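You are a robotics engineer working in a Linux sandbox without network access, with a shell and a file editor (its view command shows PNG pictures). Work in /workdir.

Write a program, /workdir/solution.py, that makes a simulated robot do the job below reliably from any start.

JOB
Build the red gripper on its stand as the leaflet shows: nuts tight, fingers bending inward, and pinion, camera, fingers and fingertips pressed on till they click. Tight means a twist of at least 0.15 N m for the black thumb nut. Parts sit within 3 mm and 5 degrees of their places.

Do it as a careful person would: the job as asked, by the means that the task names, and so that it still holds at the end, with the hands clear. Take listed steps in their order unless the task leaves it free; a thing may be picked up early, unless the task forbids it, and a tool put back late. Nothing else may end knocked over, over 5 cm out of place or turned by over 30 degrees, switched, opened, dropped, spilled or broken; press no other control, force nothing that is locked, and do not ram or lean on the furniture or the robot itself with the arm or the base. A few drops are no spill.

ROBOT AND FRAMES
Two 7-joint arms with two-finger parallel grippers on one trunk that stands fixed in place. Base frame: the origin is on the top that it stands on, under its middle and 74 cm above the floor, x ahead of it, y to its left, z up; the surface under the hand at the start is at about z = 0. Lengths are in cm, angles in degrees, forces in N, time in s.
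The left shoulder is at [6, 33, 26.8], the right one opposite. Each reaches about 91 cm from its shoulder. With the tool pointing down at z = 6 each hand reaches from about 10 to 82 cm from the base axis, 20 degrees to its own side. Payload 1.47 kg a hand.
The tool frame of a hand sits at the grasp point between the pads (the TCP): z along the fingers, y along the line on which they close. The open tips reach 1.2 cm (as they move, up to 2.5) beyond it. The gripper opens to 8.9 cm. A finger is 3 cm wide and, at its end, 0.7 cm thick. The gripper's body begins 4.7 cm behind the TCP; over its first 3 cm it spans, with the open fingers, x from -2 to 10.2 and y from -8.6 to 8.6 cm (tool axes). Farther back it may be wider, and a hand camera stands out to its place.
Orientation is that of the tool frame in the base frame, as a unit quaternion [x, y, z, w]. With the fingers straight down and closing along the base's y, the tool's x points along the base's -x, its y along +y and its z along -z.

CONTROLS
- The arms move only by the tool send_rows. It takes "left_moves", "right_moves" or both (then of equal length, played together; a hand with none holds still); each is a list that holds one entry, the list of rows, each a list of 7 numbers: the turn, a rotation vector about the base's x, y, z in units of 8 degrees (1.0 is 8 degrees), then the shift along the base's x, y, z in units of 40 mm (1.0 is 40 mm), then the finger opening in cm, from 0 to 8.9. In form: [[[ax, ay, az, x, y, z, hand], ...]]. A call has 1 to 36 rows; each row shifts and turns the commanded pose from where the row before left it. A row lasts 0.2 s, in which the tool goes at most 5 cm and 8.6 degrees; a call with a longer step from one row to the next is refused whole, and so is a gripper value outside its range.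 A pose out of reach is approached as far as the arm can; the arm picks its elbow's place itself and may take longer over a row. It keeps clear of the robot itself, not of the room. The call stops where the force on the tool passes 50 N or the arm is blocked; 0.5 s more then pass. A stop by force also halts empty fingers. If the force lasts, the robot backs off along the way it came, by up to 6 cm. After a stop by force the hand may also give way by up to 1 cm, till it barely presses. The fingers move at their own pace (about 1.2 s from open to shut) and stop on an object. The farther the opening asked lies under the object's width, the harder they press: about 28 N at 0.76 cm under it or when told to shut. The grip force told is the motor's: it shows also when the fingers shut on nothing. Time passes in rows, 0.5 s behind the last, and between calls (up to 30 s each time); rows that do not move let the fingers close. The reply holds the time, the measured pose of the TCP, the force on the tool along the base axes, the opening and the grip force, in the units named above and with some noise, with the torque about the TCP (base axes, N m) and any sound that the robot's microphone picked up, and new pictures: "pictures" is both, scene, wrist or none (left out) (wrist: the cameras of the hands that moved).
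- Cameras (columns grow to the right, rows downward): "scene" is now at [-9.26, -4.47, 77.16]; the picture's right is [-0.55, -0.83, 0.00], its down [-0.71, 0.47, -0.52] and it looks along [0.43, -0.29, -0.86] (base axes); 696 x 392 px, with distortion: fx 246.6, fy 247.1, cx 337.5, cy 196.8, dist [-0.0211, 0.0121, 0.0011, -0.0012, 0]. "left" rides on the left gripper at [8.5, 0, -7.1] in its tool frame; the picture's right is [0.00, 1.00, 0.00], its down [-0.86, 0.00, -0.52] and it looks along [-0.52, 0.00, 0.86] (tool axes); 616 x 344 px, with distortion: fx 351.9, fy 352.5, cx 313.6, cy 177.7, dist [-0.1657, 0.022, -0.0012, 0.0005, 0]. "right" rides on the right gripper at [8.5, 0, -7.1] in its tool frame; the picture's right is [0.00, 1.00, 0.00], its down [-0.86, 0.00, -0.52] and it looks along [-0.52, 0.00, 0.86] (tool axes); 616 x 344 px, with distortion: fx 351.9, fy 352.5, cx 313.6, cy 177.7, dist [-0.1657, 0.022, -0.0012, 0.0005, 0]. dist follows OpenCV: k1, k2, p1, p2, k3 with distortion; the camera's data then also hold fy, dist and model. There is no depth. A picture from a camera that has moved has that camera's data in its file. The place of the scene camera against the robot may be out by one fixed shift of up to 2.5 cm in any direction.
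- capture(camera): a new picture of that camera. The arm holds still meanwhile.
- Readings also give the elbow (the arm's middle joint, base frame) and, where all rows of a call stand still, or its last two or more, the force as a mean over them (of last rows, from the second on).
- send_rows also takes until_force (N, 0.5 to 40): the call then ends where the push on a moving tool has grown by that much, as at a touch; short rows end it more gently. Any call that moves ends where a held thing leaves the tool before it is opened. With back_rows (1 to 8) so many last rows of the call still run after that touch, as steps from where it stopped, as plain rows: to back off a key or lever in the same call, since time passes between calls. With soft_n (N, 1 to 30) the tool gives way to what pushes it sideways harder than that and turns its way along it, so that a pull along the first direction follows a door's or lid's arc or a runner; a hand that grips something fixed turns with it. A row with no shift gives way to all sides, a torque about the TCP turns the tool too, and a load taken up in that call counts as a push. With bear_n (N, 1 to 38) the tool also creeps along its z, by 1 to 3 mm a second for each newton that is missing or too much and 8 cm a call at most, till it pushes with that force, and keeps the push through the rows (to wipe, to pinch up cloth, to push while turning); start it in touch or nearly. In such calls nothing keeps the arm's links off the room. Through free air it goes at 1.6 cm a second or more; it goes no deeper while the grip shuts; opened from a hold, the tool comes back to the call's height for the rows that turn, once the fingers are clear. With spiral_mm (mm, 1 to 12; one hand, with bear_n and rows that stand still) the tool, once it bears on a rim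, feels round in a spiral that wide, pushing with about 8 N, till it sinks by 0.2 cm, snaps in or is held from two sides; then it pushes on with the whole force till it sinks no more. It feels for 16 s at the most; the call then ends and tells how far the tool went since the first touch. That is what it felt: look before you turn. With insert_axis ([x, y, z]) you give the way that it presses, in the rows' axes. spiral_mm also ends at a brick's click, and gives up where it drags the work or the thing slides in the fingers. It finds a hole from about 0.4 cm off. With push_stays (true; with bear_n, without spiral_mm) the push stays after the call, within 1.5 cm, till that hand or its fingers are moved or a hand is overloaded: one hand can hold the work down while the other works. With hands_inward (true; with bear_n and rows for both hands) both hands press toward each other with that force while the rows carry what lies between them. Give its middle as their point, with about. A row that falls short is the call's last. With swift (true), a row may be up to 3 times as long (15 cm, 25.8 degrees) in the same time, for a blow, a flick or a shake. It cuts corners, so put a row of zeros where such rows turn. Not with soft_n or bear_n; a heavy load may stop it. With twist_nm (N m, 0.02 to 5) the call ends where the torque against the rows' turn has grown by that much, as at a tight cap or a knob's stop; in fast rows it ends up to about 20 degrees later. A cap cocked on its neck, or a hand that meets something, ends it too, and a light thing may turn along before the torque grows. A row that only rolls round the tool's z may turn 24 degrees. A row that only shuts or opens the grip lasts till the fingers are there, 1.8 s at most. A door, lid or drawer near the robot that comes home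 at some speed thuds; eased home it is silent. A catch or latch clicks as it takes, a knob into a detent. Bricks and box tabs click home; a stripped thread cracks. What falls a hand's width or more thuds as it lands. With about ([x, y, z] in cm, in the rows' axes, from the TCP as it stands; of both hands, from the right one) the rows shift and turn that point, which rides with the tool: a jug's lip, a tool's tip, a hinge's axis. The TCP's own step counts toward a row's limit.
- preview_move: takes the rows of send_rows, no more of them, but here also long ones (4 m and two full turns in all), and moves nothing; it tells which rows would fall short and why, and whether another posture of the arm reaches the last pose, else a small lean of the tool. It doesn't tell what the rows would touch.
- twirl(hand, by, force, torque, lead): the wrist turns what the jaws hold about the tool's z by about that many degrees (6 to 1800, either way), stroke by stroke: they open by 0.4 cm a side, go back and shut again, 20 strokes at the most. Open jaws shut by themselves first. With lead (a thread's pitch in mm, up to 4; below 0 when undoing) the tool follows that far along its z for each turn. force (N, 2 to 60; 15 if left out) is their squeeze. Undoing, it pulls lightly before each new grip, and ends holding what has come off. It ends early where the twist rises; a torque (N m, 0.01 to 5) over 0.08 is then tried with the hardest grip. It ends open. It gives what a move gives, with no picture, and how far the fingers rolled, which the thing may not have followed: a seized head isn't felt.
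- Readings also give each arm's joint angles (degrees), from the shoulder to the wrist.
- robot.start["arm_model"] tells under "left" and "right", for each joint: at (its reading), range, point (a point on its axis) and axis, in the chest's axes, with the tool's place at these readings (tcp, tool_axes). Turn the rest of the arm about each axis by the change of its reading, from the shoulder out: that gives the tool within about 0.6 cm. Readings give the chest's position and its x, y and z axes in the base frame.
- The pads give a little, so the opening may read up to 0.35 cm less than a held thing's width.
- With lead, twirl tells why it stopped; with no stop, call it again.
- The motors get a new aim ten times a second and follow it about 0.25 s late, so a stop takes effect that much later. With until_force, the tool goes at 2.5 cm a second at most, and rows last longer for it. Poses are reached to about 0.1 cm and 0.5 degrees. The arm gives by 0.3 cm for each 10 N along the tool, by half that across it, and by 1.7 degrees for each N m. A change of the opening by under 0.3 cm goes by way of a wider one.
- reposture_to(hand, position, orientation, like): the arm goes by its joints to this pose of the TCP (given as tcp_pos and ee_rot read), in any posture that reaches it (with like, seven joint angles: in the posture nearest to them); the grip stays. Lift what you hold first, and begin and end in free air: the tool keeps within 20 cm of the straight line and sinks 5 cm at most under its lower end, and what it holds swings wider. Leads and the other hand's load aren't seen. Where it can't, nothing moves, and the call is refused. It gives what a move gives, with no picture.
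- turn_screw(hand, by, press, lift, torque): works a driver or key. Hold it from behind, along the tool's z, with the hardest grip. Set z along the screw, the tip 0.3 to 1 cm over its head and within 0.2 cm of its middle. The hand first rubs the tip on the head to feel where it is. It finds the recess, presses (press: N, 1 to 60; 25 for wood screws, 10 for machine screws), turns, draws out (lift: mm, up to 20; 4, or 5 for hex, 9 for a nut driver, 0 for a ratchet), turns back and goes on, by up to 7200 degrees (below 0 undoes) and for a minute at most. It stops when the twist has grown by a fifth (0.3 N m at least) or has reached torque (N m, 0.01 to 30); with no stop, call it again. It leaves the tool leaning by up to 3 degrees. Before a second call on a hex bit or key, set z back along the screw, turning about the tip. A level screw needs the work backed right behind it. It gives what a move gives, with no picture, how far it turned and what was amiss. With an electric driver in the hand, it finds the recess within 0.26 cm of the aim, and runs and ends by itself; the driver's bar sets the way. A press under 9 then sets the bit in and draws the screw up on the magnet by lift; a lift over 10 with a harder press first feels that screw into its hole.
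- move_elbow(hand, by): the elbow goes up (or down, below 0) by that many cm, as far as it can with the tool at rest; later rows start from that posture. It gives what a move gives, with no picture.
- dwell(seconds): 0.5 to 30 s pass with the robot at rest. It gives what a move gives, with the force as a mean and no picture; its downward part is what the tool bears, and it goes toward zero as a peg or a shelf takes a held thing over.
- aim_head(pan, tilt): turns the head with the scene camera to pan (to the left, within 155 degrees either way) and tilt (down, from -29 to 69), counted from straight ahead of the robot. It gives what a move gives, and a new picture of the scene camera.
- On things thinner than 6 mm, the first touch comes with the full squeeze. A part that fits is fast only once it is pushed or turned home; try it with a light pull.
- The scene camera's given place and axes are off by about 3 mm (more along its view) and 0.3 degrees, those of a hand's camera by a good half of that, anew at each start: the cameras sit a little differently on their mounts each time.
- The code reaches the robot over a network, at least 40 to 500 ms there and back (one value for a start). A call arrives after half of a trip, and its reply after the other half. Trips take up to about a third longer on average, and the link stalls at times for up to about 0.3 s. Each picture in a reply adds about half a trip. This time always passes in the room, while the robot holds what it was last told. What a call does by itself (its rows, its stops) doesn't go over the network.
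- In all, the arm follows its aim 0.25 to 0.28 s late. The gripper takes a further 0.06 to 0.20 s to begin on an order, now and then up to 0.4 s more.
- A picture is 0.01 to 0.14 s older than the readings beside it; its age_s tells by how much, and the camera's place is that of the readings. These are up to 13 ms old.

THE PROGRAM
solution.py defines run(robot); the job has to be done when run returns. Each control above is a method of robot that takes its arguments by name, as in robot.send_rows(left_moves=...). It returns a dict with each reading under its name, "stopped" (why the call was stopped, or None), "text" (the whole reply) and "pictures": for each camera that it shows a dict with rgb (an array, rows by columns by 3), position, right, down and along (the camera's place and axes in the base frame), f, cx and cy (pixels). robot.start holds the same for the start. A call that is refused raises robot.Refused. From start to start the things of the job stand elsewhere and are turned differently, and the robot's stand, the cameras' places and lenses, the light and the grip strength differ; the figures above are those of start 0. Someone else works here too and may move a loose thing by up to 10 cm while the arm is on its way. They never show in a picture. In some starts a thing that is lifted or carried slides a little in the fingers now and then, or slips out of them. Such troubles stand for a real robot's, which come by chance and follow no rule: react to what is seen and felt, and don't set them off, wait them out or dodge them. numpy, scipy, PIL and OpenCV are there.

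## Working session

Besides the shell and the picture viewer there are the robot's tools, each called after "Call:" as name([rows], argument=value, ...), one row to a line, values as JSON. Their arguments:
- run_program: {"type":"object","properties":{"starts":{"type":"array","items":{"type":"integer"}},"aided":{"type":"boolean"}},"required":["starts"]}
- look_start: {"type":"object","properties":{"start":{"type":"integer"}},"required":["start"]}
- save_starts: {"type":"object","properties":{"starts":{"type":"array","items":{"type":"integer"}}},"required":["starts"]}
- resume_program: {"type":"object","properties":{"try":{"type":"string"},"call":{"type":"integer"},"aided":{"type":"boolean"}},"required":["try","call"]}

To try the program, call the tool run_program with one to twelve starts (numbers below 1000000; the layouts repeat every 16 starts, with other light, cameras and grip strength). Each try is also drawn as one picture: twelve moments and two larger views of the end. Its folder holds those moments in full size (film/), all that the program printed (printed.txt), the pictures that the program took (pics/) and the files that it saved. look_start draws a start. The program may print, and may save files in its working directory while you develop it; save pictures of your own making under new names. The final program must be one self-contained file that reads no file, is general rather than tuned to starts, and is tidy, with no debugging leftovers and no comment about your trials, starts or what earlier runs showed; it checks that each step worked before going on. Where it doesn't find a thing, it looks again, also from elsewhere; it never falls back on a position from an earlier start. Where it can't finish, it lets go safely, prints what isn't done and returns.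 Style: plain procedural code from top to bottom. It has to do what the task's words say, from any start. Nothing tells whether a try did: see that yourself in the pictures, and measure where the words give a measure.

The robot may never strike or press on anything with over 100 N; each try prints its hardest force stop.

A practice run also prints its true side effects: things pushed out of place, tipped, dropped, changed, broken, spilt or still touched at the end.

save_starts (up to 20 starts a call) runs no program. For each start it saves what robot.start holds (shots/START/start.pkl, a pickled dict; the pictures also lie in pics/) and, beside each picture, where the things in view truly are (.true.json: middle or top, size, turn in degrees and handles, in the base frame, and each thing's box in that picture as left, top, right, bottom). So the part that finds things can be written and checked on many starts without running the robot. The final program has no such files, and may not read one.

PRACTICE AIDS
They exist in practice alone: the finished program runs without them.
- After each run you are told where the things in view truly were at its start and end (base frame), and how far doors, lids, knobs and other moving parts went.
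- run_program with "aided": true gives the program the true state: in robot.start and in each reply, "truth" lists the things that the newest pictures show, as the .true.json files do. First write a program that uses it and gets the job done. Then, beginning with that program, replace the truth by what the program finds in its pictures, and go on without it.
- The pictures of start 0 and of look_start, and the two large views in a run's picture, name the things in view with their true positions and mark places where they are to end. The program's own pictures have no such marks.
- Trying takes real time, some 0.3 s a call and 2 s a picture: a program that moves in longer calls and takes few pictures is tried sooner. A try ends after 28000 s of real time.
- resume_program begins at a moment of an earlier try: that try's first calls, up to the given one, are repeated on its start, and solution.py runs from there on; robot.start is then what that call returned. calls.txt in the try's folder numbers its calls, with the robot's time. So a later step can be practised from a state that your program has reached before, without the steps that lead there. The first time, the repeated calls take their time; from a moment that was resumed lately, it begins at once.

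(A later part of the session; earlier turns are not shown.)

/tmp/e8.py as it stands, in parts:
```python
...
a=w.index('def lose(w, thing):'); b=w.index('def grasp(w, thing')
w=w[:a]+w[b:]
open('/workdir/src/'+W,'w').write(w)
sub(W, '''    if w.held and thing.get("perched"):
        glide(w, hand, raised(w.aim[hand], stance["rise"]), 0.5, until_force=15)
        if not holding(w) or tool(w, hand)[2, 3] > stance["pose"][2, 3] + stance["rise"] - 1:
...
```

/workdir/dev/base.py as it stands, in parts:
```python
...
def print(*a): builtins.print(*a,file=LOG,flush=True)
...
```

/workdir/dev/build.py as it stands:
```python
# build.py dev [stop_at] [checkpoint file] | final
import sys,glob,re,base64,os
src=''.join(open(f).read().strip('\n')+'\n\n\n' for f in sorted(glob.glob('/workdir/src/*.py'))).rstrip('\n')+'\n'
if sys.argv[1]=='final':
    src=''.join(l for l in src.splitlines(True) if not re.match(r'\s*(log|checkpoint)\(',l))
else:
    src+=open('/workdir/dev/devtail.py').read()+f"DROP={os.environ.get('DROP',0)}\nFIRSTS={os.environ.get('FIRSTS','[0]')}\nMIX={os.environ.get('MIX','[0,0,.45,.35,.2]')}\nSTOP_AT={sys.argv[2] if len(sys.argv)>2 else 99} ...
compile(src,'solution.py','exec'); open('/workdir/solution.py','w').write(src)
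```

```bash
cd /workdir && cat src/55_find.py
```

```text
# ---------------------------------------------------------------- telling things from the bench

SCALE = 8

def shadow_of(solid, eye):
    """The outline on the bench that a solid covers as seen from the eye."""
    corners = solid.reshape(-1, 3)
    return eye[:2] + (corners[:, :2] - eye[:2]) * (eye[2] / np.maximum(eye[2] - corners[:, 2:], 0.3))


def paint(mask, low, scale, outlines):
    for outline in outlines:
        cv2.fillConvexPoly(mask, cv2.convexHull(np.int32((outline - low) * scale * 8)), 1, shift=3)
    return mask


def grown(mask, size):
    return cv2.dilate(np.uint8(mask), cv2.getStructuringElement(cv2.MORPH_ELLIPSE, (2 * size + 1, 2 * size + 1))) > 0


def smoothed(values, weight, size):
    """The local weighted mean, which falls back on the overall mean where there is little weight."""
    shrink = lambda a: cv2.GaussianBlur(cv2.resize(a, None, fx=0.25, fy=0.25, interpolation=cv2.INTER_AREA), (0, 0), size / 4)
    weight = np.float32(weight)
    total, mean = values * weight[..., None], np.average(values, axis=(0, 1), weights=weight + 1e-9)
    wide = (cv2.blur(shrink(total), (25, 25)) + 1e-3 * mean) / (cv2.blur(shrink(weight), (25, 25)) + 1e-3)[..., None]
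    return cv2.resize((shrink(total) + 0.03 * wide) / (shrink(weight) + 0.03)[..., None], values.shape[1::-1])


def open_bench(w, view, points):
    """Which of these points on the bench the view shows well enough, with nothing of the robot or the room before them."""
    eye, local = view["pose"][:3, 3], carry(inverse(view["pose"]), points)
    seen = (local[:, 2] > 0.5 * norm(local)) & on_bench(w, points, 1.2)
    for planes, pose in view["blockers"]:
        back = inverse(pose)
        seen[seen] = ~hidden(planes, carry(back, local[seen]), back[:3, 3], 0.22)
    seen[seen] = ~hidden([thing["planes"] for thing in w.fixed if thing["low"][2] < 40], points[seen], eye, 0.35)
    rays = (points - eye) / norm(points - eye)[:, None]
    for ball in view.get("arms", ()):
        seen &= (norm(np.cross(ball[:3] - eye, rays)) > ball[3]) | (rays @ (ball[:3] - eye) < 0)
    return seen


def morph(mask, how, size):
    return cv2.morphologyEx(np.uint8(mask), how, np.ones((size, size), np.uint8)) > 0


def tints_of(light, blue, green):
    """The colours that these shades have, when given against the bench's own."""
    grey = (blue > -0.5) & (blue < 0.2) & (np.abs(green + 0.03) < 0.18)
    return {"red": (blue < -0.55) & (green < 0.2 * blue), "green": (green > 0.14) & (blue > -1.5 * green),
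            "yellow": (blue < -0.55) & (green > -0.08 * blue) & (green < -0.6 * blue),
            "purple": (green < -0.15) & (blue > -0.1), "grey": grey, "dark": grey & (light < -0.2)}


def lay_flat(w, view, scale=SCALE, spread=1.25):
    """The view as a map of the bench: each spot's shades against the bench's own, what stands out and what is seen."""
    eye, (height, width) = view["pose"][:3, 3], view["rgb"].shape[:2]
    radius = max(spread * eye[2], 28)
    rim = on_level(view, [(u * width, v * height) for u in (0, 0.5, 1) for v in (0, 0.5, 1)], 0)[:, :2]
    low, high = np.maximum(rim.min(0), eye[:2] - radius), np.minimum(rim.max(0), eye[:2] + radius)
    x, y = np.meshgrid(*[np.arange(a, max(b, a + 8), 1 / scale) for a, b in zip(low, high)])
    points = np.dstack([x, y, 0 * x])
    spots, coarse = project(view, points), points[::3, ::3]
    seen = open_bench(w, view, coarse.reshape(-1, 3)).reshape(coarse.shape[:2]).repeat(3, 0).repeat(3, 1)[:len(x), :x.shape[1]]
    seen &= in_picture(view, spots, 1) & (norm(points[..., :2] - eye[:2]) < radius)
    built = [thing for thing in w.things if thing.get("built")]
    drift = stand_drift(w, view) if built else np.eye(4)
    covers = [outline for thing in built for outline in outlines_of(thing["kind"], drift @ thing["pose"], eye)]
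    seen &= ~grown(paint(np.zeros(seen.shape, np.uint8), low, scale, covers), int(0.25 * scale))

    view["light"] = shades(view["rgb"], 0.45)[..., 0].copy()
    shade = sample(shades(view["rgb"], 0.8), spots)
    plain = seen & (np.abs(shade - w.bench_shade[view.get("hand")]) < [0.55, 0.09, 0.045]).all(-1)
    for size, limits in ((4, [0.25, 0.09, 0.045]), (1.5, [0.16, 0.07, 0.04]), (1, 9)):
        ground = smoothed(shade, ~grown(~plain, 1), size * scale)
        plain = seen & (np.abs(shade - ground) < limits).all(-1)
    shade -= ground
    light, blue, green = sample(view["light"], spots) - ground[..., 0], shade[..., 1], shade[..., 2]
    hue = np.hypot(blue / np.where(blue > 0, 0.2, 0.115), green / 0.1)
    hue *= hue > 0.3 * cv2.dilate(hue, np.ones((5, 5), np.uint8))
    odd = seen & (np.hypot(light / np.where(light > 0, 0.22, 0.5), hue) > 1)

    across = carry(inverse(w.bench), points)[..., 1]
    pale = odd & (blue < -0.65) & (green > 0.1) & (light > -0.2)
    band = np.abs(across - w.stripe) < 2
    stripe = np.median(shade[band & pale], axis=0) if (band & pale).sum() > 12 * scale ** 2 else np.array([0.1, -1.1, 0.3])
    share = np.clip(shade @ stripe / (stripe @ stripe), 0, 1.12)
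    painted = band & odd & (np.abs(shade - share[..., None] * stripe) < [0.27, 0.12, 0.08]).all(-1)
    painted &= grown(painted & (share > 0.6), 2)
    odd &= ~painted
    odd &= ~morph(grown(painted, 1), cv2.MORPH_OPEN, 7) | morph(odd, cv2.MORPH_OPEN, 3)
    odd = morph(morph(odd, cv2.MORPH_CLOSE, 3), cv2.MORPH_OPEN, 3)
    return dict(view=view, low=low, scale=scale, points=points, seen=seen, bare=seen & ~odd & ~painted, odd=odd,
                painted=painted & ~odd, tints=tints_of(light, blue, green), pale=across[pale],
                blockers=[(SHAPES[thing["kind"]]["planes"], drift @ thing["pose"]) for thing in built])


def stand_drift(w, view):
    """The small shift between the stand's known place and where this view shows it."""
    if clear_sight(w, view, carry(w.stand["pose"], STAND["solids"][0][1])).sum() < 2:
        return np.eye(4)
    pose, support = fit_standing([view], STAND, w.stand["pose"], built_blockers(w, w.stand), (0.2, 0.2, 0.2), (4, 2, 1.5))
    return pose @ inverse(w.stand["pose"]) if support > 0.4 else np.eye(4)


def on_map(flat, layer, points):
    spots = (points[..., :2] - flat["low"]) * flat["scale"]
    inside = ((spots >= 0) & (spots < flat["seen"].shape[::-1])).all(-1)
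    return inside & (sample(np.uint8(layer) * 255, spots) > 127)


def learn_bench(w, views):
    """The bench's colour in each hand's camera, and where its painted line runs, so that neither is taken for a thing."""
    for hand in OTHER:
        pictures = [view["rgb"] for view in views if view["hand"] == hand] + [w.robot.start["pictures"][hand]["rgb"]]
        shade = np.vstack([shades(rgb, 1.5)[::4, ::4].reshape(-1, 3) for rgb in pictures])
        w.bench_shade[hand] = np.median(shade[shade[:, 1] >= np.percentile(shade[:, 1], 75)], axis=0)
    across = np.concatenate([lay_flat(w, view, 3)["pale"] for view in views])
    counts, edges = np.histogram(across, np.arange(w.bounds[0, 1], w.bounds[1, 1], 0.25))
    w.stripe = edges[np.convolve(counts, np.ones(7), "same").argmax()] + 0.125


def covered_map(w, layers):
    """A map in the bench's frame: 1 where something covers the bench, -1 where a picture shows it bare, else 0."""
    x, y = np.meshgrid(np.arange(-170, 170, 0.5), np.arange(w.bounds[0, 1], w.bounds[1, 1] + 12, 0.5))
    points, covered = carry(w.bench, np.dstack([x, y, 0 * x])), np.zeros(x.shape, np.float32)
    for flats in layers:
        covered[np.any([on_map(flat, flat["odd"], points) for flat in flats], axis=0)] = 1
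        covered[np.any([on_map(flat, flat["bare"] | flat["painted"], points) for flat in flats], axis=0)] = -1
    return points, covered


def covered_rectangles(w, points, covered, length, depth, yaws, count):
    """The poses of the rectangles of this size that fit the covered patches best, with the share that is covered."""
    grid = np.dstack([*np.mgrid[-26:26.1:0.5, -26:26.1:0.5][::-1], np.zeros((105, 105))])
    scores = []
    for yaw in yaws:
        outside = (np.abs(carry(frame(yaw=-yaw), grid)[..., :2]) - [length / 2, depth / 2]).max(-1)
        total = lambda layer, mask: cv2.filter2D(np.float32(layer), -1, np.float32(mask), borderType=cv2.BORDER_CONSTANT)
        scores.append((total(np.minimum(covered, 3 * covered), outside < 0)
                       + total(covered < 0, (outside > 0) & (outside < 2))) / (outside < 0).sum())
    score, turn = np.max(scores, axis=0), np.argmax(scores, axis=0)
    for _ in range(count):
        best = np.unravel_index(score.argmax(), score.shape)
        yield frame(*points[best], yaw_of(w.bench) + yaws[turn[best]]), score[best]
        score[norm(points - points[best]) < 0.8 * length] = -9


def find_leaflets(w, views):
    flats = [lay_flat(w, view, 4, 1.6) for view in views]
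    points, covered = covered_map(w, [[lay_flat(w, view, 2, 2.2) for view in w.overviews], flats])
    for pose, share in covered_rectangles(w, points, covered, 42.6, 18.6, np.arange(-30, 31, 1.5), 3):
        if share > 0.5:
            pose = fit_standing(views, LEAFLET, pose @ frame(y=-9.3), spread=(1, 1, 2), reaches=(9, 6, 4))[0]
            w.fixed.append(obstacle(LEAFLET["solids"][0], pose))


def find_stand(w, views):
    """The pose of the gripper's stand, or None."""
    points, covered = covered_map(w, [[lay_flat(w, view, 4, 1.4) for view in views]])
    best, most = None, 0.55
    for pose, share in covered_rectangles(w, points, covered, 17.2, 11.3, np.arange(-90, 90, 3.0), 4):
        corners = carry(pose, STAND["solids"][0][1])
        nearest = sorted(views, key=lambda view: (-clear_sight(w, view, corners).sum(), norm(view["pose"][:3, 3] - pose[:3, 3])))
        for view, turn in [(view, turn) for view in nearest[:2] for turn in (0, 180)]:
            found, support = fit_standing([view], STAND, pose @ frame(yaw=turn), reaches=(8, 6, 4, 3, 2, 1.5))
            if share > 0.3 and support > most:
                best, most = found, support
    return best


def weight_centre(kind):
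    return np.r_[SHAPES[kind]["corners"][:, :2].mean(0), SHAPES[kind]["points"][:, 2].mean()]


def resting_poses(kind):
    """The ways in which a part can lie on the bench, upright first."""
    corners, middle, poses = SHAPES[kind]["corners"], weight_centre(kind), [np.eye(4)]
    for plane in faces(corners):
        down, base = plane[:3], corners[np.abs(corners @ plane[:3] + plane[3]) < 0.02]
        pose = np.eye(4)
        pose[:3, :3] = Rotation.align_vectors([[0, 0, -1]], [down])[0].as_matrix()
        pose[2, 3] = -plane[3]
        outline = cv2.convexHull(np.float32(carry(pose, base)[:, :2]))
        steady = cv2.pointPolygonTest(outline, tuple(map(float, carry(pose, middle)[:2])), True) > (-0.1 if kind in ROUND else 0.1)
        alike = [-known[2, :3] for known in poses]
        if kind in TWO_WAY:
            alike += [known * [-1, -1, 1] for known in alike]
        if kind in REVERSIBLE:
            alike += [-known for known in alike]
        if steady and all(abs(down[2] - known[2]) > 0.08 if kind in ROUND else down @ known < 0.97 for known in alike):
            poses.append(pose)
    return poses


RESTS = {kind: resting_poses(kind) for kind in TINTS}


def outlines_of(kind, pose, eye):
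    return [shadow_of(carry(pose, solid), eye) for solid in SHAPES[kind]["solids"]]


def middle_of(kind, pose):
    corners = SHAPES[kind]["corners"]
    return carry(pose, (corners.min(0) + corners.max(0)) / 2)


def sure_outlines(kind, pose, eye):
    """The outlines that are sure to stand out; a sleeve's sides mirror the bench."""
    if kind == "sleeve" and abs(pose[2, 2]) > 0.99:
        return [shadow_of(max(carry(pose, SHAPES[kind]["solids"][0]), key=lambda end: end[0, 2]), eye)]
    return outlines_of(kind, pose, eye)


def likeness(patch, kind, pose):
    """How well the part's outline at this pose agrees with the patch of the map."""
    sure, whole = (paint(np.zeros(patch["blob"].shape, np.uint8), patch["low"], SCALE, outlines(kind, pose, patch["eye"])) > 0
                   for outlines in (sure_outlines, outlines_of))
    shown = sure & ~patch["unseen"]
    if shown.sum() < max(0.4 * sure.sum(), 10):
        return 0.0
    spill = (patch["blob"] & grown(whole, 7) & ~grown(whole, 2)).sum()
    return patch[kind][shown].sum() / (shown.sum() + 1.5 * spill) * (shown.sum() / sure.sum()) ** 0.5


def placings(patch, kind, rest):
    """The few poses of a part, resting in this way, that cover the patch best."""
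    upright = rest[2, 2] > 0.99
    yaws = [0] if kind in ROUND and abs(rest[2, 2]) > 0.99 else range(0, 180 if upright and kind in TWO_WAY else 360, 10)
    spot, found = np.argwhere(patch["blob"]).mean(0)[::-1] / SCALE + patch["low"], []
    for yaw in yaws:
        pose = frame(yaw=yaw) @ rest
        middle = middle_of(kind, pose)
        shrink = 1 - middle[2] / patch["eye"][2]
        pose = frame(*(patch["eye"][:2] + (spot - patch["eye"][:2]) * shrink - middle[:2])) @ pose
        outlines = sure_outlines(kind, pose, patch["eye"])
        shrink = 1 - (2 * middle[2] if kind == "sleeve" else middle[2]) / patch["eye"][2]
        low, high = np.vstack(outlines).min(0) - 0.8, np.vstack(outlines).max(0) + 0.8
        size = np.int32((high - low) * SCALE)[::-1]
        if (size > patch["blob"].shape).any():
            return []
        mask = paint(np.zeros(size, np.uint8), low, SCALE, outlines)
        score = (cv2.matchTemplate(patch[kind], np.float32(mask), cv2.TM_CCORR)
                 - 0.5 * cv2.matchTemplate(np.float32(patch["blob"]), np.float32(grown(mask, 5) & ~grown(mask, 1)), cv2.TM_CCORR)) / mask.sum()
        best, at = cv2.minMaxLoc(score)[1::2]
        found.append((best, frame(*((patch["low"] + np.array(at) / SCALE - low) * shrink)) @ pose))
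    peaks = []
    for (before, _), (score, pose), (after, _) in zip(found[-1:] + found, found, found[1:] + found[:1]):
        if score >= max(before, after):
            middle = middle_of(kind, pose)[:2]
            peaks.append((score, frame(*middle, 0, 5 * (after - before) / (2 * score - before - after + 1e-6)) @ frame(*-middle) @ pose))
    peaks.sort(key=lambda pair: -pair[0])
    return [pose for score, pose in peaks[:4] if score > max(0.3, peaks[0][0] - 0.15)]


def markings(flat, kind, pose):
    """Above 0 where the picture shows the marks that set this part apart from others of its size, below 0 where not."""
    view, eye = flat["view"], flat["view"]["pose"][:3, 3]
    light = lambda points: sample(view["light"], project(view, carry(pose, points)))
    tinted = lambda tint, points: on_map(flat, flat["tints"][tint], shadow_of(carry(pose, points), eye)).mean()
    if pose[2, 2] < 0.99:
        return 0.0
    steps = [(np.median(light(first)) - np.median(light(second)), low, high) for first, second, low, high in CONTRASTS.get(kind, ())]
    if kind == "sleeve" and tinted("grey", ring(0.5, 2.19)) < 0.5:
        return -0.6
    if steps:
        return 0.2 * (kind == "camera") - sum(min(0.6, 4 * max(0, low - step, step - high)) for step, low, high in steps)
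    if kind == "pinion":
        teeth = np.abs(np.fft.rfft(light(loop(circle(0.96, corners=96), 0.86))))[16:25].max() / 48
        return min(0.25, 3 * teeth - 0.1)
    if kind == "driver":
        fins = np.abs(np.fft.rfft(light(np.linspace([0, -1.6, 3.16], [0, 1.6, 3.16], 48))))[7:10].max() / 24
        sides = max(tinted("green", np.linspace([x, -1.4, 1.2], [x, 1.4, 1.2], 9)) for x in (-0.58, 0.58))
        return min(0.25, 3 * fins + 0.7 * sides - 0.2) - tinted("green", np.linspace([0, -1.4, 3.16], [0, 1.4, 3.16], 9))
    if kind == "servo":
        return -0.3 * (tinted("dark", loop(rectangle(-1.5, 0, -0.7, 0.7), 3.36)) < 1)
    return 0.0


def name_blob(flat, blob, kinds, tipped):
    """The part that explains this blob best, or None."""
    rows, columns = np.nonzero(blob)
    area, margin = len(rows) / SCALE ** 2, int((2.5 + 0.35 * np.sqrt(len(rows)) / SCALE) * SCALE)
    corner = np.array([columns.min(), rows.min()]) - margin
    cut = lambda layer: np.pad(layer, margin)[rows.min():rows.max() + 2 * margin, columns.min():columns.max() + 2 * margin]
    patch = dict(blob=cut(blob), unseen=~cut(flat["bare"] | flat["odd"]), low=flat["low"] + corner / SCALE, eye=flat["view"]["pose"][:3, 3])
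    sharpness = flat["view"]["focal"][0] / norm(flat["points"][blob].mean(0) - patch["eye"])
    best, scores = None, {}
    for kind in kinds:
        tinted = np.any([flat["tints"][tint] for tint in TINTS[kind]], axis=0)
        size = np.sort(np.ptp(SHAPES[kind]["corners"], axis=0))
        if tinted[blob].mean() < 0.25 or not 0.2 * size[0] * size[1] < area < 7 * size[1] * size[2] + 6:
            continue
        patch[kind] = np.float32(cut(np.where(flat["odd"], np.where(blob & tinted, 1, 0.1), 0)
                                     + flat["bare"] * (-0.3 if kind in ("sleeve", "driver") else -1)))
        for rest in RESTS[kind] if kind in tipped else RESTS[kind][:1]:
            for pose in placings(patch, kind, rest):
                if likeness(patch, kind, pose) < 0.3:
                    continue
                pose, support = fit_standing([flat["view"]], SHAPES[kind], pose, flat["blockers"], reaches=np.maximum([0.3 * sharpness, 0.15 * sharpness, 0, 0], [3, 2, 1.5, 1.5]))
                agreement = likeness(patch, kind, pose)
                marks = markings(flat, kind, pose)
                score = 0.5 * agreement + support + marks - 0.08 * (rest[2, 2] < 0.99)
                scores[kind] = max(score, scores.get(kind, 0))
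                if best is None or score > best["score"]:
                    best = dict(kind=kind, pose=pose, scores=scores, score=score, agreement=agreement, support=support, sharpness=sharpness, marks=marks)
    return best


def cover_of(flat, kind, pose):
    """The spots of the map that a part at this pose covers."""
    outlines = outlines_of(kind, pose, flat["view"]["pose"][:3, 3])
    return paint(np.zeros(flat["odd"].shape, np.uint8), flat["low"], flat["scale"], outlines) > 0


def parts_in(flat, tipped=()):
    """The parts that this map shows."""
    found, left = [], flat["odd"].copy()
    for _ in range(3):
        count, labels = cv2.connectedComponents(np.uint8(grown(left, 2) | flat["painted"] & grown(left, 7)))
        for label in range(1, count):
            blob = (labels == label) & left
            part = name_blob(flat, blob, TINTS, tipped) if blob.sum() > 0.7 * SCALE ** 2 else None
            if part and part["score"] > 0.85 and part["support"] > 0.4:
                left &= ~grown(cover_of(flat, part["kind"], part["pose"]), 4)
                found.append(part)
            else:
                left &= ~blob
        left = morph(left, cv2.MORPH_OPEN, 5)
    return found


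# ---------------------------------------------------------------- keeping track of what is where

GRID = np.dstack([*np.mgrid[-80:110:0.5, -120:120:0.5], np.zeros((380, 480))])


def add_thing(w, thing):
    thing["obstacles"] = [obstacle(solid, thing["pose"]) for solid in SHAPES[thing["kind"]]["solids"]]
    w.things = [other for other in w.things if other is not thing] + [thing]
    return thing


def forget(w, thing):
    w.things = [other for other in w.things if other is not thing]


def among(thing, things):
    return any(thing is other for other in things)


def loose_things(w):
    return [thing for thing in w.things if not thing.get("built")]


def built_things(w):
    return [thing for thing in w.things if thing.get("built")]


def note_clutter(w, flat):
    """Marks on the ground map where the bench is bare (-1) and where something unnamed stands (1)."""
    named = np.any([cover_of(flat, thing["kind"], thing["pose"]) for thing in w.things], axis=0)
    strange = morph(flat["odd"] & ~grown(named, 5), cv2.MORPH_OPEN, 5)
    count, labels = cv2.connectedComponents(np.uint8(on_map(flat, strange, GRID)))
    for label in range(1, count):
        blob = labels == label
        w.ground[blob & (w.ground == 0) if (w.ground[blob] > 0).any() else blob] = 1
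    w.ground[on_map(flat, (flat["bare"] | flat["painted"]) & ~grown(strange, 1) | named, GRID)] = -1
    count, labels, stats = cv2.connectedComponentsWithStats(np.uint8(w.ground > 0))[:3]
    w.clutter = []
    for label in np.flatnonzero(stats[1:, cv2.CC_STAT_AREA] > 2) + 1:
        middle, size, yaw = cv2.minAreaRect(np.float32(GRID[labels == label][:, :2]))
        length, width = np.array(size) / 2 + 0.4
        w.clutter.append(obstacle(box(-length, length, -width, width, 0, min(10, 2.4 * min(length, width))), frame(*middle, 0, yaw)))


def follow(w, flat, thing):
    """The known part as this view shows it, fitted from its known pose."""
    view, kind = flat["view"], thing["kind"]
    sharpness = view["focal"][0] / norm(thing["pose"][:3, 3] - view["pose"][:3, 3])
    blockers = flat["blockers"] + [(SHAPES[other["kind"]]["planes"], other["pose"]) for other in w.things if other is not thing
                                   and not other.get("built") and norm(other["pose"][:3, 3] - thing["pose"][:3, 3]) < 10]
    pose, support = max((fit_standing([view], SHAPES[kind], thing["pose"], blockers, (1, 1, 10), (reach * sharpness, 4, 3, 2, 1.5))
                         for reach in (0.25, 0.5)), key=lambda pair: pair[1])
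    marks = markings(flat, kind, pose)
    if kind in ("sleeve", "servo") or thing["sharpness"] > 11:
        marks = max(marks, 0.3 * marks)
    return dict(kind=kind, pose=pose, support=support, marks=marks, agreement=0.7, score=0.35 + support + marks,
                scores={kind: 0.35 + support + marks}, sharpness=sharpness)


def merit_of(part):
    """How much a sighting counts against others in the same place: more for a big part and for a close view."""
    return part["score"] + 0.025 * min(part["sharpness"], 20) + 0.035 * np.ptp(SHAPES[part["kind"]]["corners"], axis=0).max()


def apart(first, second):
    return norm((middle_of(first["kind"], first["pose"]) - middle_of(second["kind"], second["pose"]))[:2])


def lies_in(first, second):
    """Whether a good share of the first part would be inside the second."""
    points = carry(first["pose"], SHAPES[first["kind"]]["points"]) * [1, 1, 0.3] + [0, 0, 0.2]
    return (depth_in(SHAPES[second["kind"]]["planes"], carry(inverse(second["pose"]), points)) < 0).mean() > 0.2


def enter(w, part, fresh):
    """Adds a sighting to the list of loose things, unless a better one claims its place; fresh are those of the same view."""
    part["score"] -= 0.1 * sum(thing["kind"] == part["kind"] and apart(thing, part) < 1.5
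                               and abs(tilt_of(thing["pose"]) - tilt_of(part["pose"])) < 20 for thing in w.refuted)
    part["merit"] = merit_of(part)
    rivals = [thing for thing in loose_things(w) if apart(thing, part) < 1.4
              or apart(thing, part) < 12 and (lies_in(part, thing) or lies_in(thing, part))]
    stale = lambda thing: part["sharpness"] > 14 and thing["kind"] == part["kind"] and not among(thing, fresh)
    if part["score"] > 0.8 and all(stale(thing) or part["merit"] > thing["merit"] for thing in rivals):
        for thing in rivals:
            forget(w, thing)
        add_thing(w, part)


def notice(w, view):
    """Brings the list of loose things up to date with this view; returns the parts that it shows."""
    flat, found = lay_flat(w, view), []
    for thing in loose_things(w):
        cover, corners = cover_of(flat, thing["kind"], thing["pose"]), carry(thing["pose"], SHAPES[thing["kind"]]["corners"])
        if thing.get("perched") or not cover.any() or clear_sight(w, view, corners).mean() < 0.6:
            continue
        if flat["odd"][cover].mean() < 0.15 and (flat["bare"] | flat["painted"])[cover].mean() > 0.6:
            forget(w, thing)
            w.hints.append((thing["kind"], thing["pose"][:3, 3]))
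        elif norm(thing["pose"][:3, 3] - view["pose"][:3, 3]) < 32:
            part = follow(w, flat, thing)
            thing["merit"] = min(thing["merit"], merit_of(part) + 0.2)
            if part["sharpness"] > 14:
                found.append(part)
    found += parts_in(flat, w.tipped)
    for part in found:
        enter(w, part, found)
    note_clutter(w, flat)
    return [part for part in found if among(part, w.things)]
```

```bash
cd /workdir && cat src/30_edges.py src/40_kin.py src/50_bench.py
```

```text
# ---------------------------------------------------------------- pictures and the fitting of shapes to their edges

def pixels(view, local):
    """Where points, given in the camera's own frame, fall in its picture."""
    depth = np.maximum(local[..., 2], 0.5)
    x, y = np.clip(local[..., 0] / depth, -1.7, 1.7), np.clip(local[..., 1] / depth, -1.7, 1.7)
    k1, k2, p1, p2, k3 = view["dist"]
    r2 = x * x + y * y
    gain = 1 + r2 * (k1 + r2 * (k2 + r2 * k3))
    u = x * gain + 2 * p1 * x * y + p2 * (r2 + 2 * x * x)
    v = y * gain + p1 * (r2 + 2 * y * y) + 2 * p2 * x * y
    return np.stack([u, v], -1) * view["focal"] + view["centre"]


def project(view, points):
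    return pixels(view, carry(inverse(view["pose"]), points))


def on_level(view, spots, z):
    """The points at height z that these pixels show."""
    lens = np.array([[view["focal"][0], 0, view["centre"][0]], [0, view["focal"][1], view["centre"][1]], [0, 0, 1]])
    flat = cv2.undistortPointsIter(np.array(spots, float).reshape(-1, 1, 2), lens, view["dist"], None, None,
                                   (cv2.TERM_CRITERIA_COUNT, 12, 0))[:, 0]
    rays = np.c_[flat, np.ones(len(flat))] @ view["pose"][:3, :3].T
    eye = view["pose"][:3, 3]
    return eye + rays * ((z - eye[2]) / np.minimum(rays[:, 2], -0.05))[:, None]


def sample(image, spots):
    spots = np.asarray(spots, np.float32)
    flat = spots.reshape(-1, spots.shape[-2], 2)
    values = cv2.remap(image, flat[..., 0], flat[..., 1], cv2.INTER_LINEAR, borderMode=cv2.BORDER_REPLICATE)
    return values.reshape(spots.shape[:-1] + image.shape[2:])


def in_picture(view, spots, border=3):
    height, width = view["rgb"].shape[:2]
    return (spots >= border).all(-1) & (spots <= [width - 1 - border, height - 1 - border]).all(-1)


def make_view(picture, correction):
    pose = np.eye(4)
    pose[:3, :3] = Rotation.from_matrix(np.array([picture["right"], picture["down"], picture["along"]]).T).as_matrix()
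    pose[:3, 3] = picture["position"]
    rgb = np.array(picture["rgb"], np.uint8)
    tone = cv2.GaussianBlur(np.sqrt(rgb.astype(np.float32) + 10), (0, 0), 0.6)
    return dict(rgb=rgb, tone=tone, told=pose, pose=pose @ correction, dist=np.array(picture["dist"], float),
                focal=np.array([picture["f"], picture.get("fy", picture["f"])]),
                centre=np.array([picture["cx"], picture["cy"]]), blockers=[])


def edge_points(view, model, local, blockers=()):
    """The model's edge samples that the camera can see when the model lies at local in the camera's frame."""
    index = seen_edges(model, inverse(local)[:3, 3])
    points = carry(local, model["points"][index])
    keep = in_picture(view, pixels(view, points)) & (points[:, 2] > 3)
    for planes, pose in list(view["blockers"]) + [(p, inverse(view["pose"]) @ w) for p, w in blockers]:
        back = inverse(pose)
        keep &= ~hidden(planes, carry(back, points), back[:3, 3], 0.06)
    return index[keep]


def match_edges(view, model, local, index, reach):
    """For each edge sample: its pixel, its normal, the offset to the picture's edge and that edge's clearness."""
    spots = pixels(view, carry(local, model["points"][index]))
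    along = pixels(view, carry(local, model["points"][index] + 0.02 * model["ways"][index])) - spots
    along /= np.maximum(norm(along), 1e-6)[:, None]
    normal = np.c_[-along[:, 1], along[:, 0]]
    steps = np.arange(-2 * np.ceil(reach) - 2, 2 * np.ceil(reach) + 3) / 2
    line = spots[:, None] + steps[:, None] * normal[:, None]
    profile = sum(sample(view["tone"], line + side * along[:, None]) for side in (-1, 0, 1)) / 3
    slope = norm(profile[:, 2:] - profile[:, :-2])
    before, middle, after = slope[:, :-2], slope[:, 1:-1], slope[:, 2:]
    offsets = steps[2:-2] + 0.25 * (before - after) / np.minimum(before - 2 * middle + after, -1e-6)
    clear = middle ** 2 / (middle ** 2 + 0.3 ** 2) * ((middle >= before) & (middle > after))
    best = (clear * middle ** 0.3 * np.exp(-0.5 * (steps[2:-2] / (0.6 * reach)) ** 2)).argmax(1)
    rows = np.arange(len(index))
    return spots, normal, np.clip(offsets[rows, best], -reach - 1, reach + 1), clear[rows, best]


def fit(scenes, place, guess, spread, reaches=(5, 3, 2, 1.5, 1.5)):
    """Adjusts the numbers in guess until the edges of the models lie on those in the pictures.

    scenes lists (view, model, blockers); place(numbers, k) gives the model's pose in the k-th camera's frame.
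    Returns the numbers and the share of the model's edges that the pictures bear out."""
    numbers, spread = np.array(guess, float), np.array(spread, float)
    support, shown = 0.0, {}
    for stage, reach in enumerate(reaches):
        blocks, misses, weights, lengths = [], [], [], []
        for k, (view, model, blockers) in enumerate(scenes):
            local = place(numbers, k)
            if stage % 2 == 0:
                shown[k] = edge_points(view, model, local, blockers)
            index = shown[k]
            if len(index) < 4:
                continue
            spots, normal, offset, clear = match_edges(view, model, local, index, reach)
            moved = [pixels(view, carry(place(numbers + 1e-3 * unit, k), model["points"][index]))
                     for unit in np.eye(len(numbers))]
            blocks.append(np.einsum("pnj,nj->np", np.array(moved) - spots, normal) * 1e3)
            misses.append(offset)
            weights.append(clear * model["weights"][index])
            lengths.append(model["weights"][index])
        if not blocks:
            return numbers, 0.0
        slopes, misses, weights = np.vstack(blocks), np.concatenate(misses), np.concatenate(weights)
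        step = np.zeros(len(numbers))
        for scale in (reach, 0.5 * reach, 0.35 * reach):
            trust = weights / (1 + ((misses - slopes @ step) / scale) ** 2) ** 2
            step = np.linalg.solve(slopes.T @ (slopes * trust[:, None]) + np.diag(spread ** -2),
                                   slopes.T @ (misses * trust) + (guess - numbers) / spread ** 2)
        numbers += step
        support = (weights * np.exp(-0.5 * ((misses - slopes @ step) / 0.7) ** 2)).sum() / np.concatenate(lengths).sum()
    return numbers, support


def fit_standing(views, model, pose, blockers=(), spread=(1, 1, 20), reaches=(5, 3, 2, 1.5, 1.5)):
    """Fits the place and yaw of a thing that stands level."""
    backs = [inverse(view["pose"]) for view in views]
    moved = lambda n: frame(*(pose[:2, 3] + n[:2]), 0, n[2]) @ frame(*-pose[:2, 3]) @ pose
    numbers, support = fit([(view, model, blockers) for view in views], lambda n, k: backs[k] @ moved(n),
                           np.zeros(3), spread, reaches)
    return moved(numbers), support


# ---------------------------------------------------------------- the robot's body and the room for it

SHOULDERS = {"left": np.array([6.0, 33.0]), "right": np.array([6.0, -33.0])}
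OTHER = {"left": "right", "right": "left"}
DOWN = np.diag([-1.0, 1.0, -1.0, 1.0])
MOUNT = nudge((8.5, 0, -7.1), (0, -31.07, 0)) @ frame(yaw=90)
WIDE = 8.9
# Ways to hold the arm, with their costs: elbow up; elbow to a side; wrist turned over, which reaches near the shoulder.
STYLES = [((0, 5, 0, 120, 0, 55, 180), 0), ((30, -15, -45, 160, -40, 35, 205), 4), ((20, -5, -35, 160, 150, -25, 0), 6),
          ((-30, -15, 45, 160, 40, 35, 155), 7), ((-20, -5, 35, 160, -150, -25, 0), 9)]


def tip_reach(opening):
    """How far the fingertips stand out beyond the TCP; the fingers swing on 5.5 cm links."""
    return np.sqrt(5.5 ** 2 - (opening / 2 - 0.9) ** 2) - 2.98


def finger_solids(opening):
    y, tip = opening / 2, tip_reach(opening)
    return [faces(prism(side * outline, z0, z1)) for side in (1, -1) for outline, z0, z1 in (
        (rectangle(-1.6, 1.6, y, y + 0.7), tip - 4.1, tip), (rectangle(-0.9, 0.9, y, y + 1.25), tip - 4.1, tip - 0.9),
        (rectangle(-1.6, 1.6, y, y + 2.5), -7, tip - 3.7))]


def hand_balls(opening):
    """The hand as balls (x, y, z, radius) in the tool frame."""
    y, tip = opening / 2, tip_reach(opening)
    elbow = np.array([np.interp(opening, [0, 2, 5, WIDE], [4.4, 5.3, 6.5, 7.8]),
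                      np.interp(opening, [0, 2, 5, WIDE], [-4.1, -4.4, -5.0, -6.7])])
    half = [(x, y + 0.32, tip - up, 0.32) for x in (-1.25, -0.62, 0, 0.62, 1.25) for up in (0.32, 0.9, 1.6, 2.4, 3.2)]
    half += [(x, y + 0.6, tip - up, 0.6) for x in (-0.35, 0.35) for up in (1.5, 2.3, 3.1)]
    half += [(x, y + 1.0, tip - 4.4, 0.85) for x in (-0.75, 0.75)]
    half += [(0, *(elbow + share * ([y + 1.1, tip - 4.4] - elbow)), 0.95) for share in (0, 0.3, 0.6)]
    half += [(x, side, -6.0, 1.45) for x in (-0.9, 0.6, 2.2) for side in (0, 2, 4)]
    half += [(0.2, 1.8, z, 3.8) for z in (-8.5, -11.5, -14.5)]
    half = np.array(half)
    boom = [(9.4, 0, -8.3, 2.2), (7, 0, -10, 1.2), (5, 0, -11.2, 1.2), (-4.2, 0, -9, 2), (-4.2, 0, -11, 2)]
    return np.vstack([half, half * [1, -1, 1, 1], boom])


def trunk_solids():
    solids = [prism(circle(4.95, corners=16), 0, 5.7), prism(circle(2.8, corners=12), 5.7, 10),
              box(-8, 7.45, -2.75, 2.75, 9.5, 10.9), prism(circle(3.45, -8, 0, 12), 7, 10.9),
              prism(circle(1.8, -0.3, 0, 12), 10, 45, circle(1.9, -8.9, 0, 12)),
              prism(circle(2, -8.9, 0, 8), 45, 70, circle(4, -13, 0, 8)), box(-22, 0, -10, 10, 68, 95)]
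    for x, y in SHOULDERS.values():
        solids += [prism(circle(6.5, x, y, 16), 0, 1.2), prism(circle(4.9, x, y, 16), 0, 30),
                   box(x - 10, x, y - 3, y + 3, 0, 7)]
    return solids


def obstacle(solid, pose=np.eye(4)):
    corners = carry(pose, solid.reshape(-1, 3))
    return dict(planes=faces(corners), low=corners.min(0), high=corners.max(0))


def forward(w, hand, angles):
    """For rows of joint angles: the tool's poses, and a point on each joint's axis with that axis."""
    model = w.arm_model[hand]
    turns = np.radians(np.atleast_2d(angles) - model["at"])
    turned, shift = np.tile(np.eye(3), (len(turns), 1, 1)), np.tile(w.chest, (len(turns), 1))
    points, axes = [], []
    for point, axis, turn in zip(np.array(model["point"]), np.array(model["axis"]), turns.T):
        cross = np.cross(np.eye(3), axis / norm(axis))
        points.append(turned @ point + shift)
        axes.append(turned @ axis)
        turned = turned @ (np.eye(3) + np.sin(turn)[:, None, None] * cross
                           + (1 - np.cos(turn))[:, None, None] * (cross @ cross))
        shift = points[-1] - turned @ point
    poses = np.tile(np.eye(4), (len(turns), 1, 1))
    poses[:, :3, :3] = turned @ np.array(model["tool_axes"]).T
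    poses[:, :3, 3] = turned @ model["tcp"] + shift
    return poses, np.stack(points, 1), np.stack(axes, 1)


def postures(w, hand, poses, style=STYLES[0][0], seed=None):
    """Joint angles for these tool poses, and how far each set keeps off the limits (below 0: out of reach)."""
    poses = np.array(poses).reshape(-1, 4, 4)
    side = 1 if hand == "right" else -1
    if seed is None:
        out = poses[:, :2, 3] - 20 * poses[:, :2, 2] - SHOULDERS[hand]
        bearing = np.degrees(np.arctan2(out[:, 1], out[:, 0]))
        yaw = np.degrees(np.arctan2(-poses[:, 0, 1], poses[:, 1, 1]))
        angles = np.tile(np.array(style, float), (len(poses), 1))
        angles[:, 0] += side * bearing
        angles[:, 6] += side * (bearing - yaw)
    else:
        angles = np.array(seed, float) + np.zeros((len(poses), 7))
    error = np.ones((len(poses), 6))
    for _ in range(30):
        live = np.flatnonzero(norm(error) > 0.02)
        if not len(live):
            break
        now, points, axes = forward(w, hand, angles[live])
        turn = Rotation.from_matrix(poses[live, :3, :3] @ now[:, :3, :3].transpose(0, 2, 1)).as_rotvec()
        error[live] = np.c_[poses[live, :3, 3] - now[:, :3, 3], 20 * turn]
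        slopes = np.concatenate([np.cross(axes, now[:, None, :3, 3] - points), 20 * axes], 2)
        slopes[:, 2] = 0
        step = np.degrees(slopes @ np.linalg.solve(slopes.transpose(0, 2, 1) @ slopes + np.eye(6), error[live, :, None]))
        angles[live] += step[..., 0] / np.maximum(1, np.abs(step).max(1) / 25)
    if seed is None:
        angles[:, [0, 6]] = wrap(angles[:, [0, 6]])
    limits = np.array(w.arm_model[hand]["range"], float)
    limits[1, 0], limits[3, 0] = -80, 20
    spare = np.minimum(angles - limits[:, 0], limits[:, 1] - angles).min(1)
    return angles, np.where(norm(error) < 0.1, spare, -99.0)


def arm_balls(w, hand, angles):
    poses, points, axes = forward(w, hand, angles)
    shoulder, elbow, wrist, flange = points[:, 1], points[:, 3], points[:, 5], points[:, 6]
    crook = wrist - axes[:, 4] * ((wrist - elbow) * axes[:, 4]).sum(1, keepdims=True)
    balls = [(shoulder + share * (elbow - shoulder), 9.0) for share in (0.4, 0.7, 1)]
    balls += [(crook + share * (wrist - crook), 7.5) for share in (0, 0.25, 0.5, 0.75, 1)]
    balls += [(flange - back * poses[:, :3, 2], 5.0) for back in (3, 7, 11)]
    return poses, np.stack([np.c_[centre, np.full(len(centre), radius)] for centre, radius in balls], 1)


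def gaps(balls, obstacles, cap=4.0):
    """For each row of balls, the least distance to the obstacles."""
    flat = balls.reshape(-1, 4)
    least = np.full(len(flat), cap)
    low, high = flat[:, :3] - flat[:, 3:] - cap, flat[:, :3] + flat[:, 3:] + cap
    lowest, highest = low.min(0), high.max(0)
    for thing in obstacles:
        if (lowest < thing["high"]).all() and (highest > thing["low"]).all():
            near = np.flatnonzero(((low < thing["high"]) & (high > thing["low"])).all(1))
            outside = norm(np.maximum(0, np.maximum(thing["low"] - flat[near, :3], flat[near, :3] - thing["high"])))
            distance = np.maximum(depth_in([thing["planes"]], flat[near, :3]), np.where(outside > 0, outside, -9))
            least[near] = np.minimum(least[near], distance - flat[near, 3])
    return least.reshape(balls.shape[:-1]).min(-1)


def placed_balls(poses, balls):
    centres = np.einsum("nij,bj->nbi", poses[:, :3, :3], balls[:, :3]) + poses[:, None, :3, 3]
    return np.concatenate([centres, np.broadcast_to(balls[:, 3:], centres.shape[:2] + (1,))], 2)


def resting(w, hand):
    """The angles at which this arm waits while the other works."""
    return w.rest.get(hand, w.read[hand + "_joint angles"])


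def room_for_arm(w, hand, angles, obstacles):
    """The least distance from the arm's links to the obstacles and the other arm, and from the hand to its upper arm."""
    poses, balls = arm_balls(w, hand, angles)
    other = arm_balls(w, OTHER[hand], resting(w, OTHER[hand]))[1][0]
    between = norm(balls[:, :, None, :3] - other[:, :3]) - balls[:, :, None, 3] - other[:, 3]
    body, shoulder = placed_balls(poses, hand_balls(3)[hand_balls(3)[:, 3] > 1.9]), np.array([*SHOULDERS[hand], 26.8])
    upper, offsets = balls[:, 2:3, :3] - shoulder, body[..., :3] - shoulder
    along = np.clip((offsets * upper).sum(2) / (upper * upper).sum(2), 0, 1)
    folded = (norm(offsets - along[..., None] * upper) - body[..., 3]).min(1) - 7.8 - 2.5 * (np.atleast_2d(angles)[:, 2] > 15)
    return np.min([gaps(balls[:, 1:], obstacles), between.min((1, 2)), folded], axis=0)


def column_room(balls):
    """For each row of balls, the least distance to the zones round the arms' columns that the robot keeps its hands out of."""
    heights, radii = balls[..., 2], balls[..., 3]
    zones = [((0, 0), 0, np.where(radii > 0.7, 7.6, 6.3)), ((1.8, 0), 5, np.where(radii > 1.9, 6.4, 6.95))]
    return np.min([np.hypot(norm(balls[..., :2] - shoulder - shift), heights - np.clip(heights, bottom, 28)) - radii - reach
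                   for shoulder, (shift, bottom, reach) in product(SHOULDERS.values(), zones)], axis=(0, -1))


def room_for_hand(w, hand, poses, balls, obstacles):
    """The least distance from these balls of the hand to the obstacles, the other arm, the columns and the bench."""
    placed = placed_balls(np.array(poses).reshape(-1, 4, 4), balls)
    pose, links = arm_balls(w, OTHER[hand], resting(w, OTHER[hand]))
    least, big = np.minimum(gaps(placed, obstacles), column_room(placed)), placed[:, balls[:, 3] > 0.9]
    for ball in np.vstack([links[0], np.r_[carry(pose[0], [2, 0, -7]), 11.0]]):
        least = np.minimum(least, (norm(big[..., :3] - ball[:3]) - big[..., 3] - ball[3]).min(1))
    return np.minimum(least, (big[..., 2] - big[..., 3]).min(1))
# ---------------------------------------------------------------- the bench, the wall and the leaflets

def shades(rgb, blur):
    """Brightness and two colour differences, all as logarithms."""
    red, green, blue = np.moveaxis(np.log(cv2.GaussianBlur(rgb.astype(np.float32), (0, 0), blur) + 8), -1, 0)
    return np.dstack([(red + green + blue) / 3, blue - red, green - (red + blue) / 2])


def find_bench(w):
    """The bench's frame (y toward the wall) and its bounds, from the head's camera."""
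    pictures = [w.robot.start["pictures"]["scene"]]
    pictures += [order(w, "aim_head", pan=pan, tilt=62)["pictures"]["scene"] for pan in (60, -60, 0)]
    w.overviews = [overview(w, picture) for picture in pictures]
    grid = np.dstack([*np.mgrid[-70:131, -140:141], np.zeros((201, 281))])
    front = (norm(grid - [15, 0, 0]) < 25) & (grid[..., 0] > 3)
    spots = [project(view, grid) for view in w.overviews]
    seen = [in_picture(view, at) & (carry(inverse(view["pose"]), grid)[..., 2] > 20) for view, at in zip(w.overviews, spots)]
    maps = [sample(shades(view["rgb"], 1.2), at) for view, at in zip(w.overviews, spots)]
    near = np.vstack([shade[front & inside] for shade, inside in zip(maps, seen)])
    colour = np.median(near[near[:, 1] > np.percentile(near[:, 1], 55)], axis=0)
    w.bench_shade = {None: colour}
    votes = sum(inside * np.where((np.abs(shade - colour) < [0.55, 0.11, 0.05]).all(-1), 1, -0.6)
                for shade, inside in zip(maps, seen))
    top = cv2.morphologyEx(np.uint8(votes > 0), cv2.MORPH_OPEN, np.ones((3, 3), np.uint8))
    labels, stats = cv2.connectedComponentsWithStats(cv2.dilate(top, np.ones((5, 5), np.uint8)))[1:3]
    points = grid[(top > 0) & (stats[labels, cv2.CC_STAT_AREA] > 500)]
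    points = points + np.random.default_rng(0).uniform(-0.5, 0.5, points.shape)
    yaws = np.arange(-170, -10, 0.5)
    rows = [np.histogram(points @ frame(yaw=yaw)[:3, 1], np.arange(-200, 200))[0] for yaw in yaws]
    w.bench = frame(yaw=yaws[(np.diff(rows) ** 2).sum(1).argmax()])
    w.bounds = np.percentile(carry(inverse(w.bench), points)[:, :2], [0.15, 99.85], axis=0)
    w.fixed.append(obstacle(box(-300, 300, w.bounds[1, 1] - 2, 400, -10, 300), w.bench))


def on_bench(w, points, margin=0.0):
    local = carry(inverse(w.bench), points)[..., :2]
    return ((local > w.bounds[0] + margin) & (local < w.bounds[1] - margin)).all(-1)


def clear_sight(w, view, points):
    """Which of these points the view shows, not hidden by the fingers, the robot or the leaflets."""
    local = carry(inverse(view["pose"]), points)
    shown = in_picture(view, pixels(view, local), 12) & (local[:, 2] > 3) & (np.abs(local[:, :2]).max(1) < 1.3 * local[:, 2])
    for planes, pose in view["blockers"]:
        back = inverse(pose)
        shown[shown] = ~hidden(planes, carry(back, local[shown]), back[:3, 3], 0.5)
    shown[shown] = ~hidden([thing["planes"] for thing in w.fixed], points[shown], view["pose"][:3, 3], 0.5)
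    return shown


def viewpoints(w, hand, height, turns):
    """Free poses from which the hand's camera looks steeply down, with the arm's angles."""
    poses = np.array([frame(*SHOULDERS[hand], height, bearing) @ frame(radius, 0, 0, 180 + turn) @ DOWN @ nudge(turn=(0, 18, 0))
                      for bearing in range(-150, 151, 15) for radius in (26, 36, 46, 56, 66) for turn in turns])
    poses = poses[on_bench(w, poses[:, :3, 3], -12)]
    angles, spare = postures(w, hand, poses)
    poses, angles = poses[spare > 4], angles[spare > 4]
    obstacles = surroundings(w)
    free = np.minimum(gaps(arm_balls(w, hand, angles)[1][:, 1:], obstacles), gaps(placed_balls(poses, hand_balls(WIDE)), obstacles)) > 2.5
    return list(zip(poses[free], angles[free]))


def survey(w, height, cells, turns=(0, 80, -80), enough=12):
    """Looks down on these cells of the bench; yields each view."""
    for hand in OTHER:
        options = []
        blank = dict(make_view(w.robot.start["pictures"][hand], np.eye(4)), blockers=[(finger_solids(WIDE), inverse(MOUNT))])
        for pose, angles in viewpoints(w, hand, height, turns):
            eye = pose @ MOUNT
            steep = norm(cells[:, :2] - eye[:2, 3]) < 0.9 * eye[2, 3]
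            steep[steep] = clear_sight(w, dict(blank, pose=eye), cells[steep])
            options.append((pose, angles, steep))
        yield hand, options


def sweep(w, height, cells, turns=(0, 80, -80), enough=8):
    options = dict(survey(w, height, cells, turns))
    wanted, hand = np.ones(len(cells), bool), w.busy or "left"
    own = {hand: (norm(cells[:, :2] - SHOULDERS[hand]) < norm(cells[:, :2] - SHOULDERS[OTHER[hand]]) + 10) for hand in OTHER}
    for hand, share in ((hand, own[hand]), (OTHER[hand], True), (hand, True)):
        while options[hand]:
            gains = np.array([(steep & wanted & share).sum() for pose, angles, steep in options[hand]])
            effort = np.array([np.abs((angles - joints(w, hand)) * [1, 1, 1, 1, 1, 1, 0.5]).max() for pose, angles, steep in options[hand]])
            if gains.max() < enough:
                break
            pose, angles, steep = options[hand].pop((gains / (120 + effort) * (gains >= enough)).argmax())
            use_arm(w, hand)
            if travel(w, hand, pose, angles):
                wanted &= ~steep
                yield look(w, hand)


def bench_cells(w):
    cells = np.dstack([*np.mgrid[-70:100:3, -110:111:3], np.full((57, 74), 1.0)]).reshape(-1, 3)
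    reach = np.min([norm(cells[:, :2] - shoulder) for shoulder in SHOULDERS.values()], axis=0)
    return cells[on_bench(w, cells, 1) & (reach < 76) & (depth_in([thing["planes"] for thing in w.fixed], cells) > 1)]
```

```bash
cd /workdir && cp -r src /tmp/src_v10 && cat dev/ed.py && cat > dev/lint.py <<'EOF'
import ast,re,sys,collections
src=open('/workdir/solution.py').read(); tree=ast.parse(src)
names=collections.Counter(n.id for n in ast.walk(tree) if isinstance(n,ast.Name) and isinstance(n.ctx,ast.Load))
for n in tree.body:
    if isinstance(n,ast.FunctionDef):
        if not names[n.name] and n.name!='run': print('unused def',n.name)
        loads={m.id for m in ast.walk(n) if isinstance(m,ast.Name) and isinstance(m.ctx,ast.Load)}
        stores={m.id for m in ast.walk(n) if isinstance(m,ast.Name) and isinstance(m.ctx,ast.Store)}|{a.arg for a in n.args.args}
        u=stores-loads-{'_'}
        if u: print(n.name,'unused',u)
    if isinstance(n,ast.Assign):
        for t in ast.walk(n.targets[0]):
            if isinstance(t,ast.Name) and isinstance(t.ctx,ast.Store) and not names[t.id]: print('unused global',t.id)
keys=collections.Counter(k.arg for n in ast.walk(tree) if isinstance(n,ast.Call) and getattr(n.func,'id',getattr(n.func,'attr',''))in('dict','update') for k in n.keywords if k.arg)
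strs={n.value for n in ast.walk(tree) if isinstance(n,ast.Constant) and isinstance(n.value,str)}
print('keys never read',[k for k in keys if k not in strs])
print('long lines',[(i+1,len(l)) for i,l in enumerate(src.split('\n')) if len(l)>140]); print(len(src.split('\n')),'lines')
EOF
python3 dev/build.py final && python3 dev/lint.py
```

```text
def sub(path, old, new, count=1):
    path='/workdir/src/'+path; s=open(path).read()
    assert s.count(old)>=1, (path, old)
    assert count!=1 or s.count(old)==1, (path, old, s.count(old))
    open(path,'w').write(s.replace(old,new))
W='65_work.py'
unused global COUNTS
survey unused {'enough'}
mounting_costs unused {'slack'}
fix_load unused {'numbers'}
lower_in unused {'reply'}
build unused {'number'}
keys never read ['marks', 'agreement']
long lines [(165, 149), (1098, 143), (1154, 179), (1160, 153), (1363, 146), (1510, 147), (1518, 145), (1520, 157), (2220, 144)]
2569 lines
```

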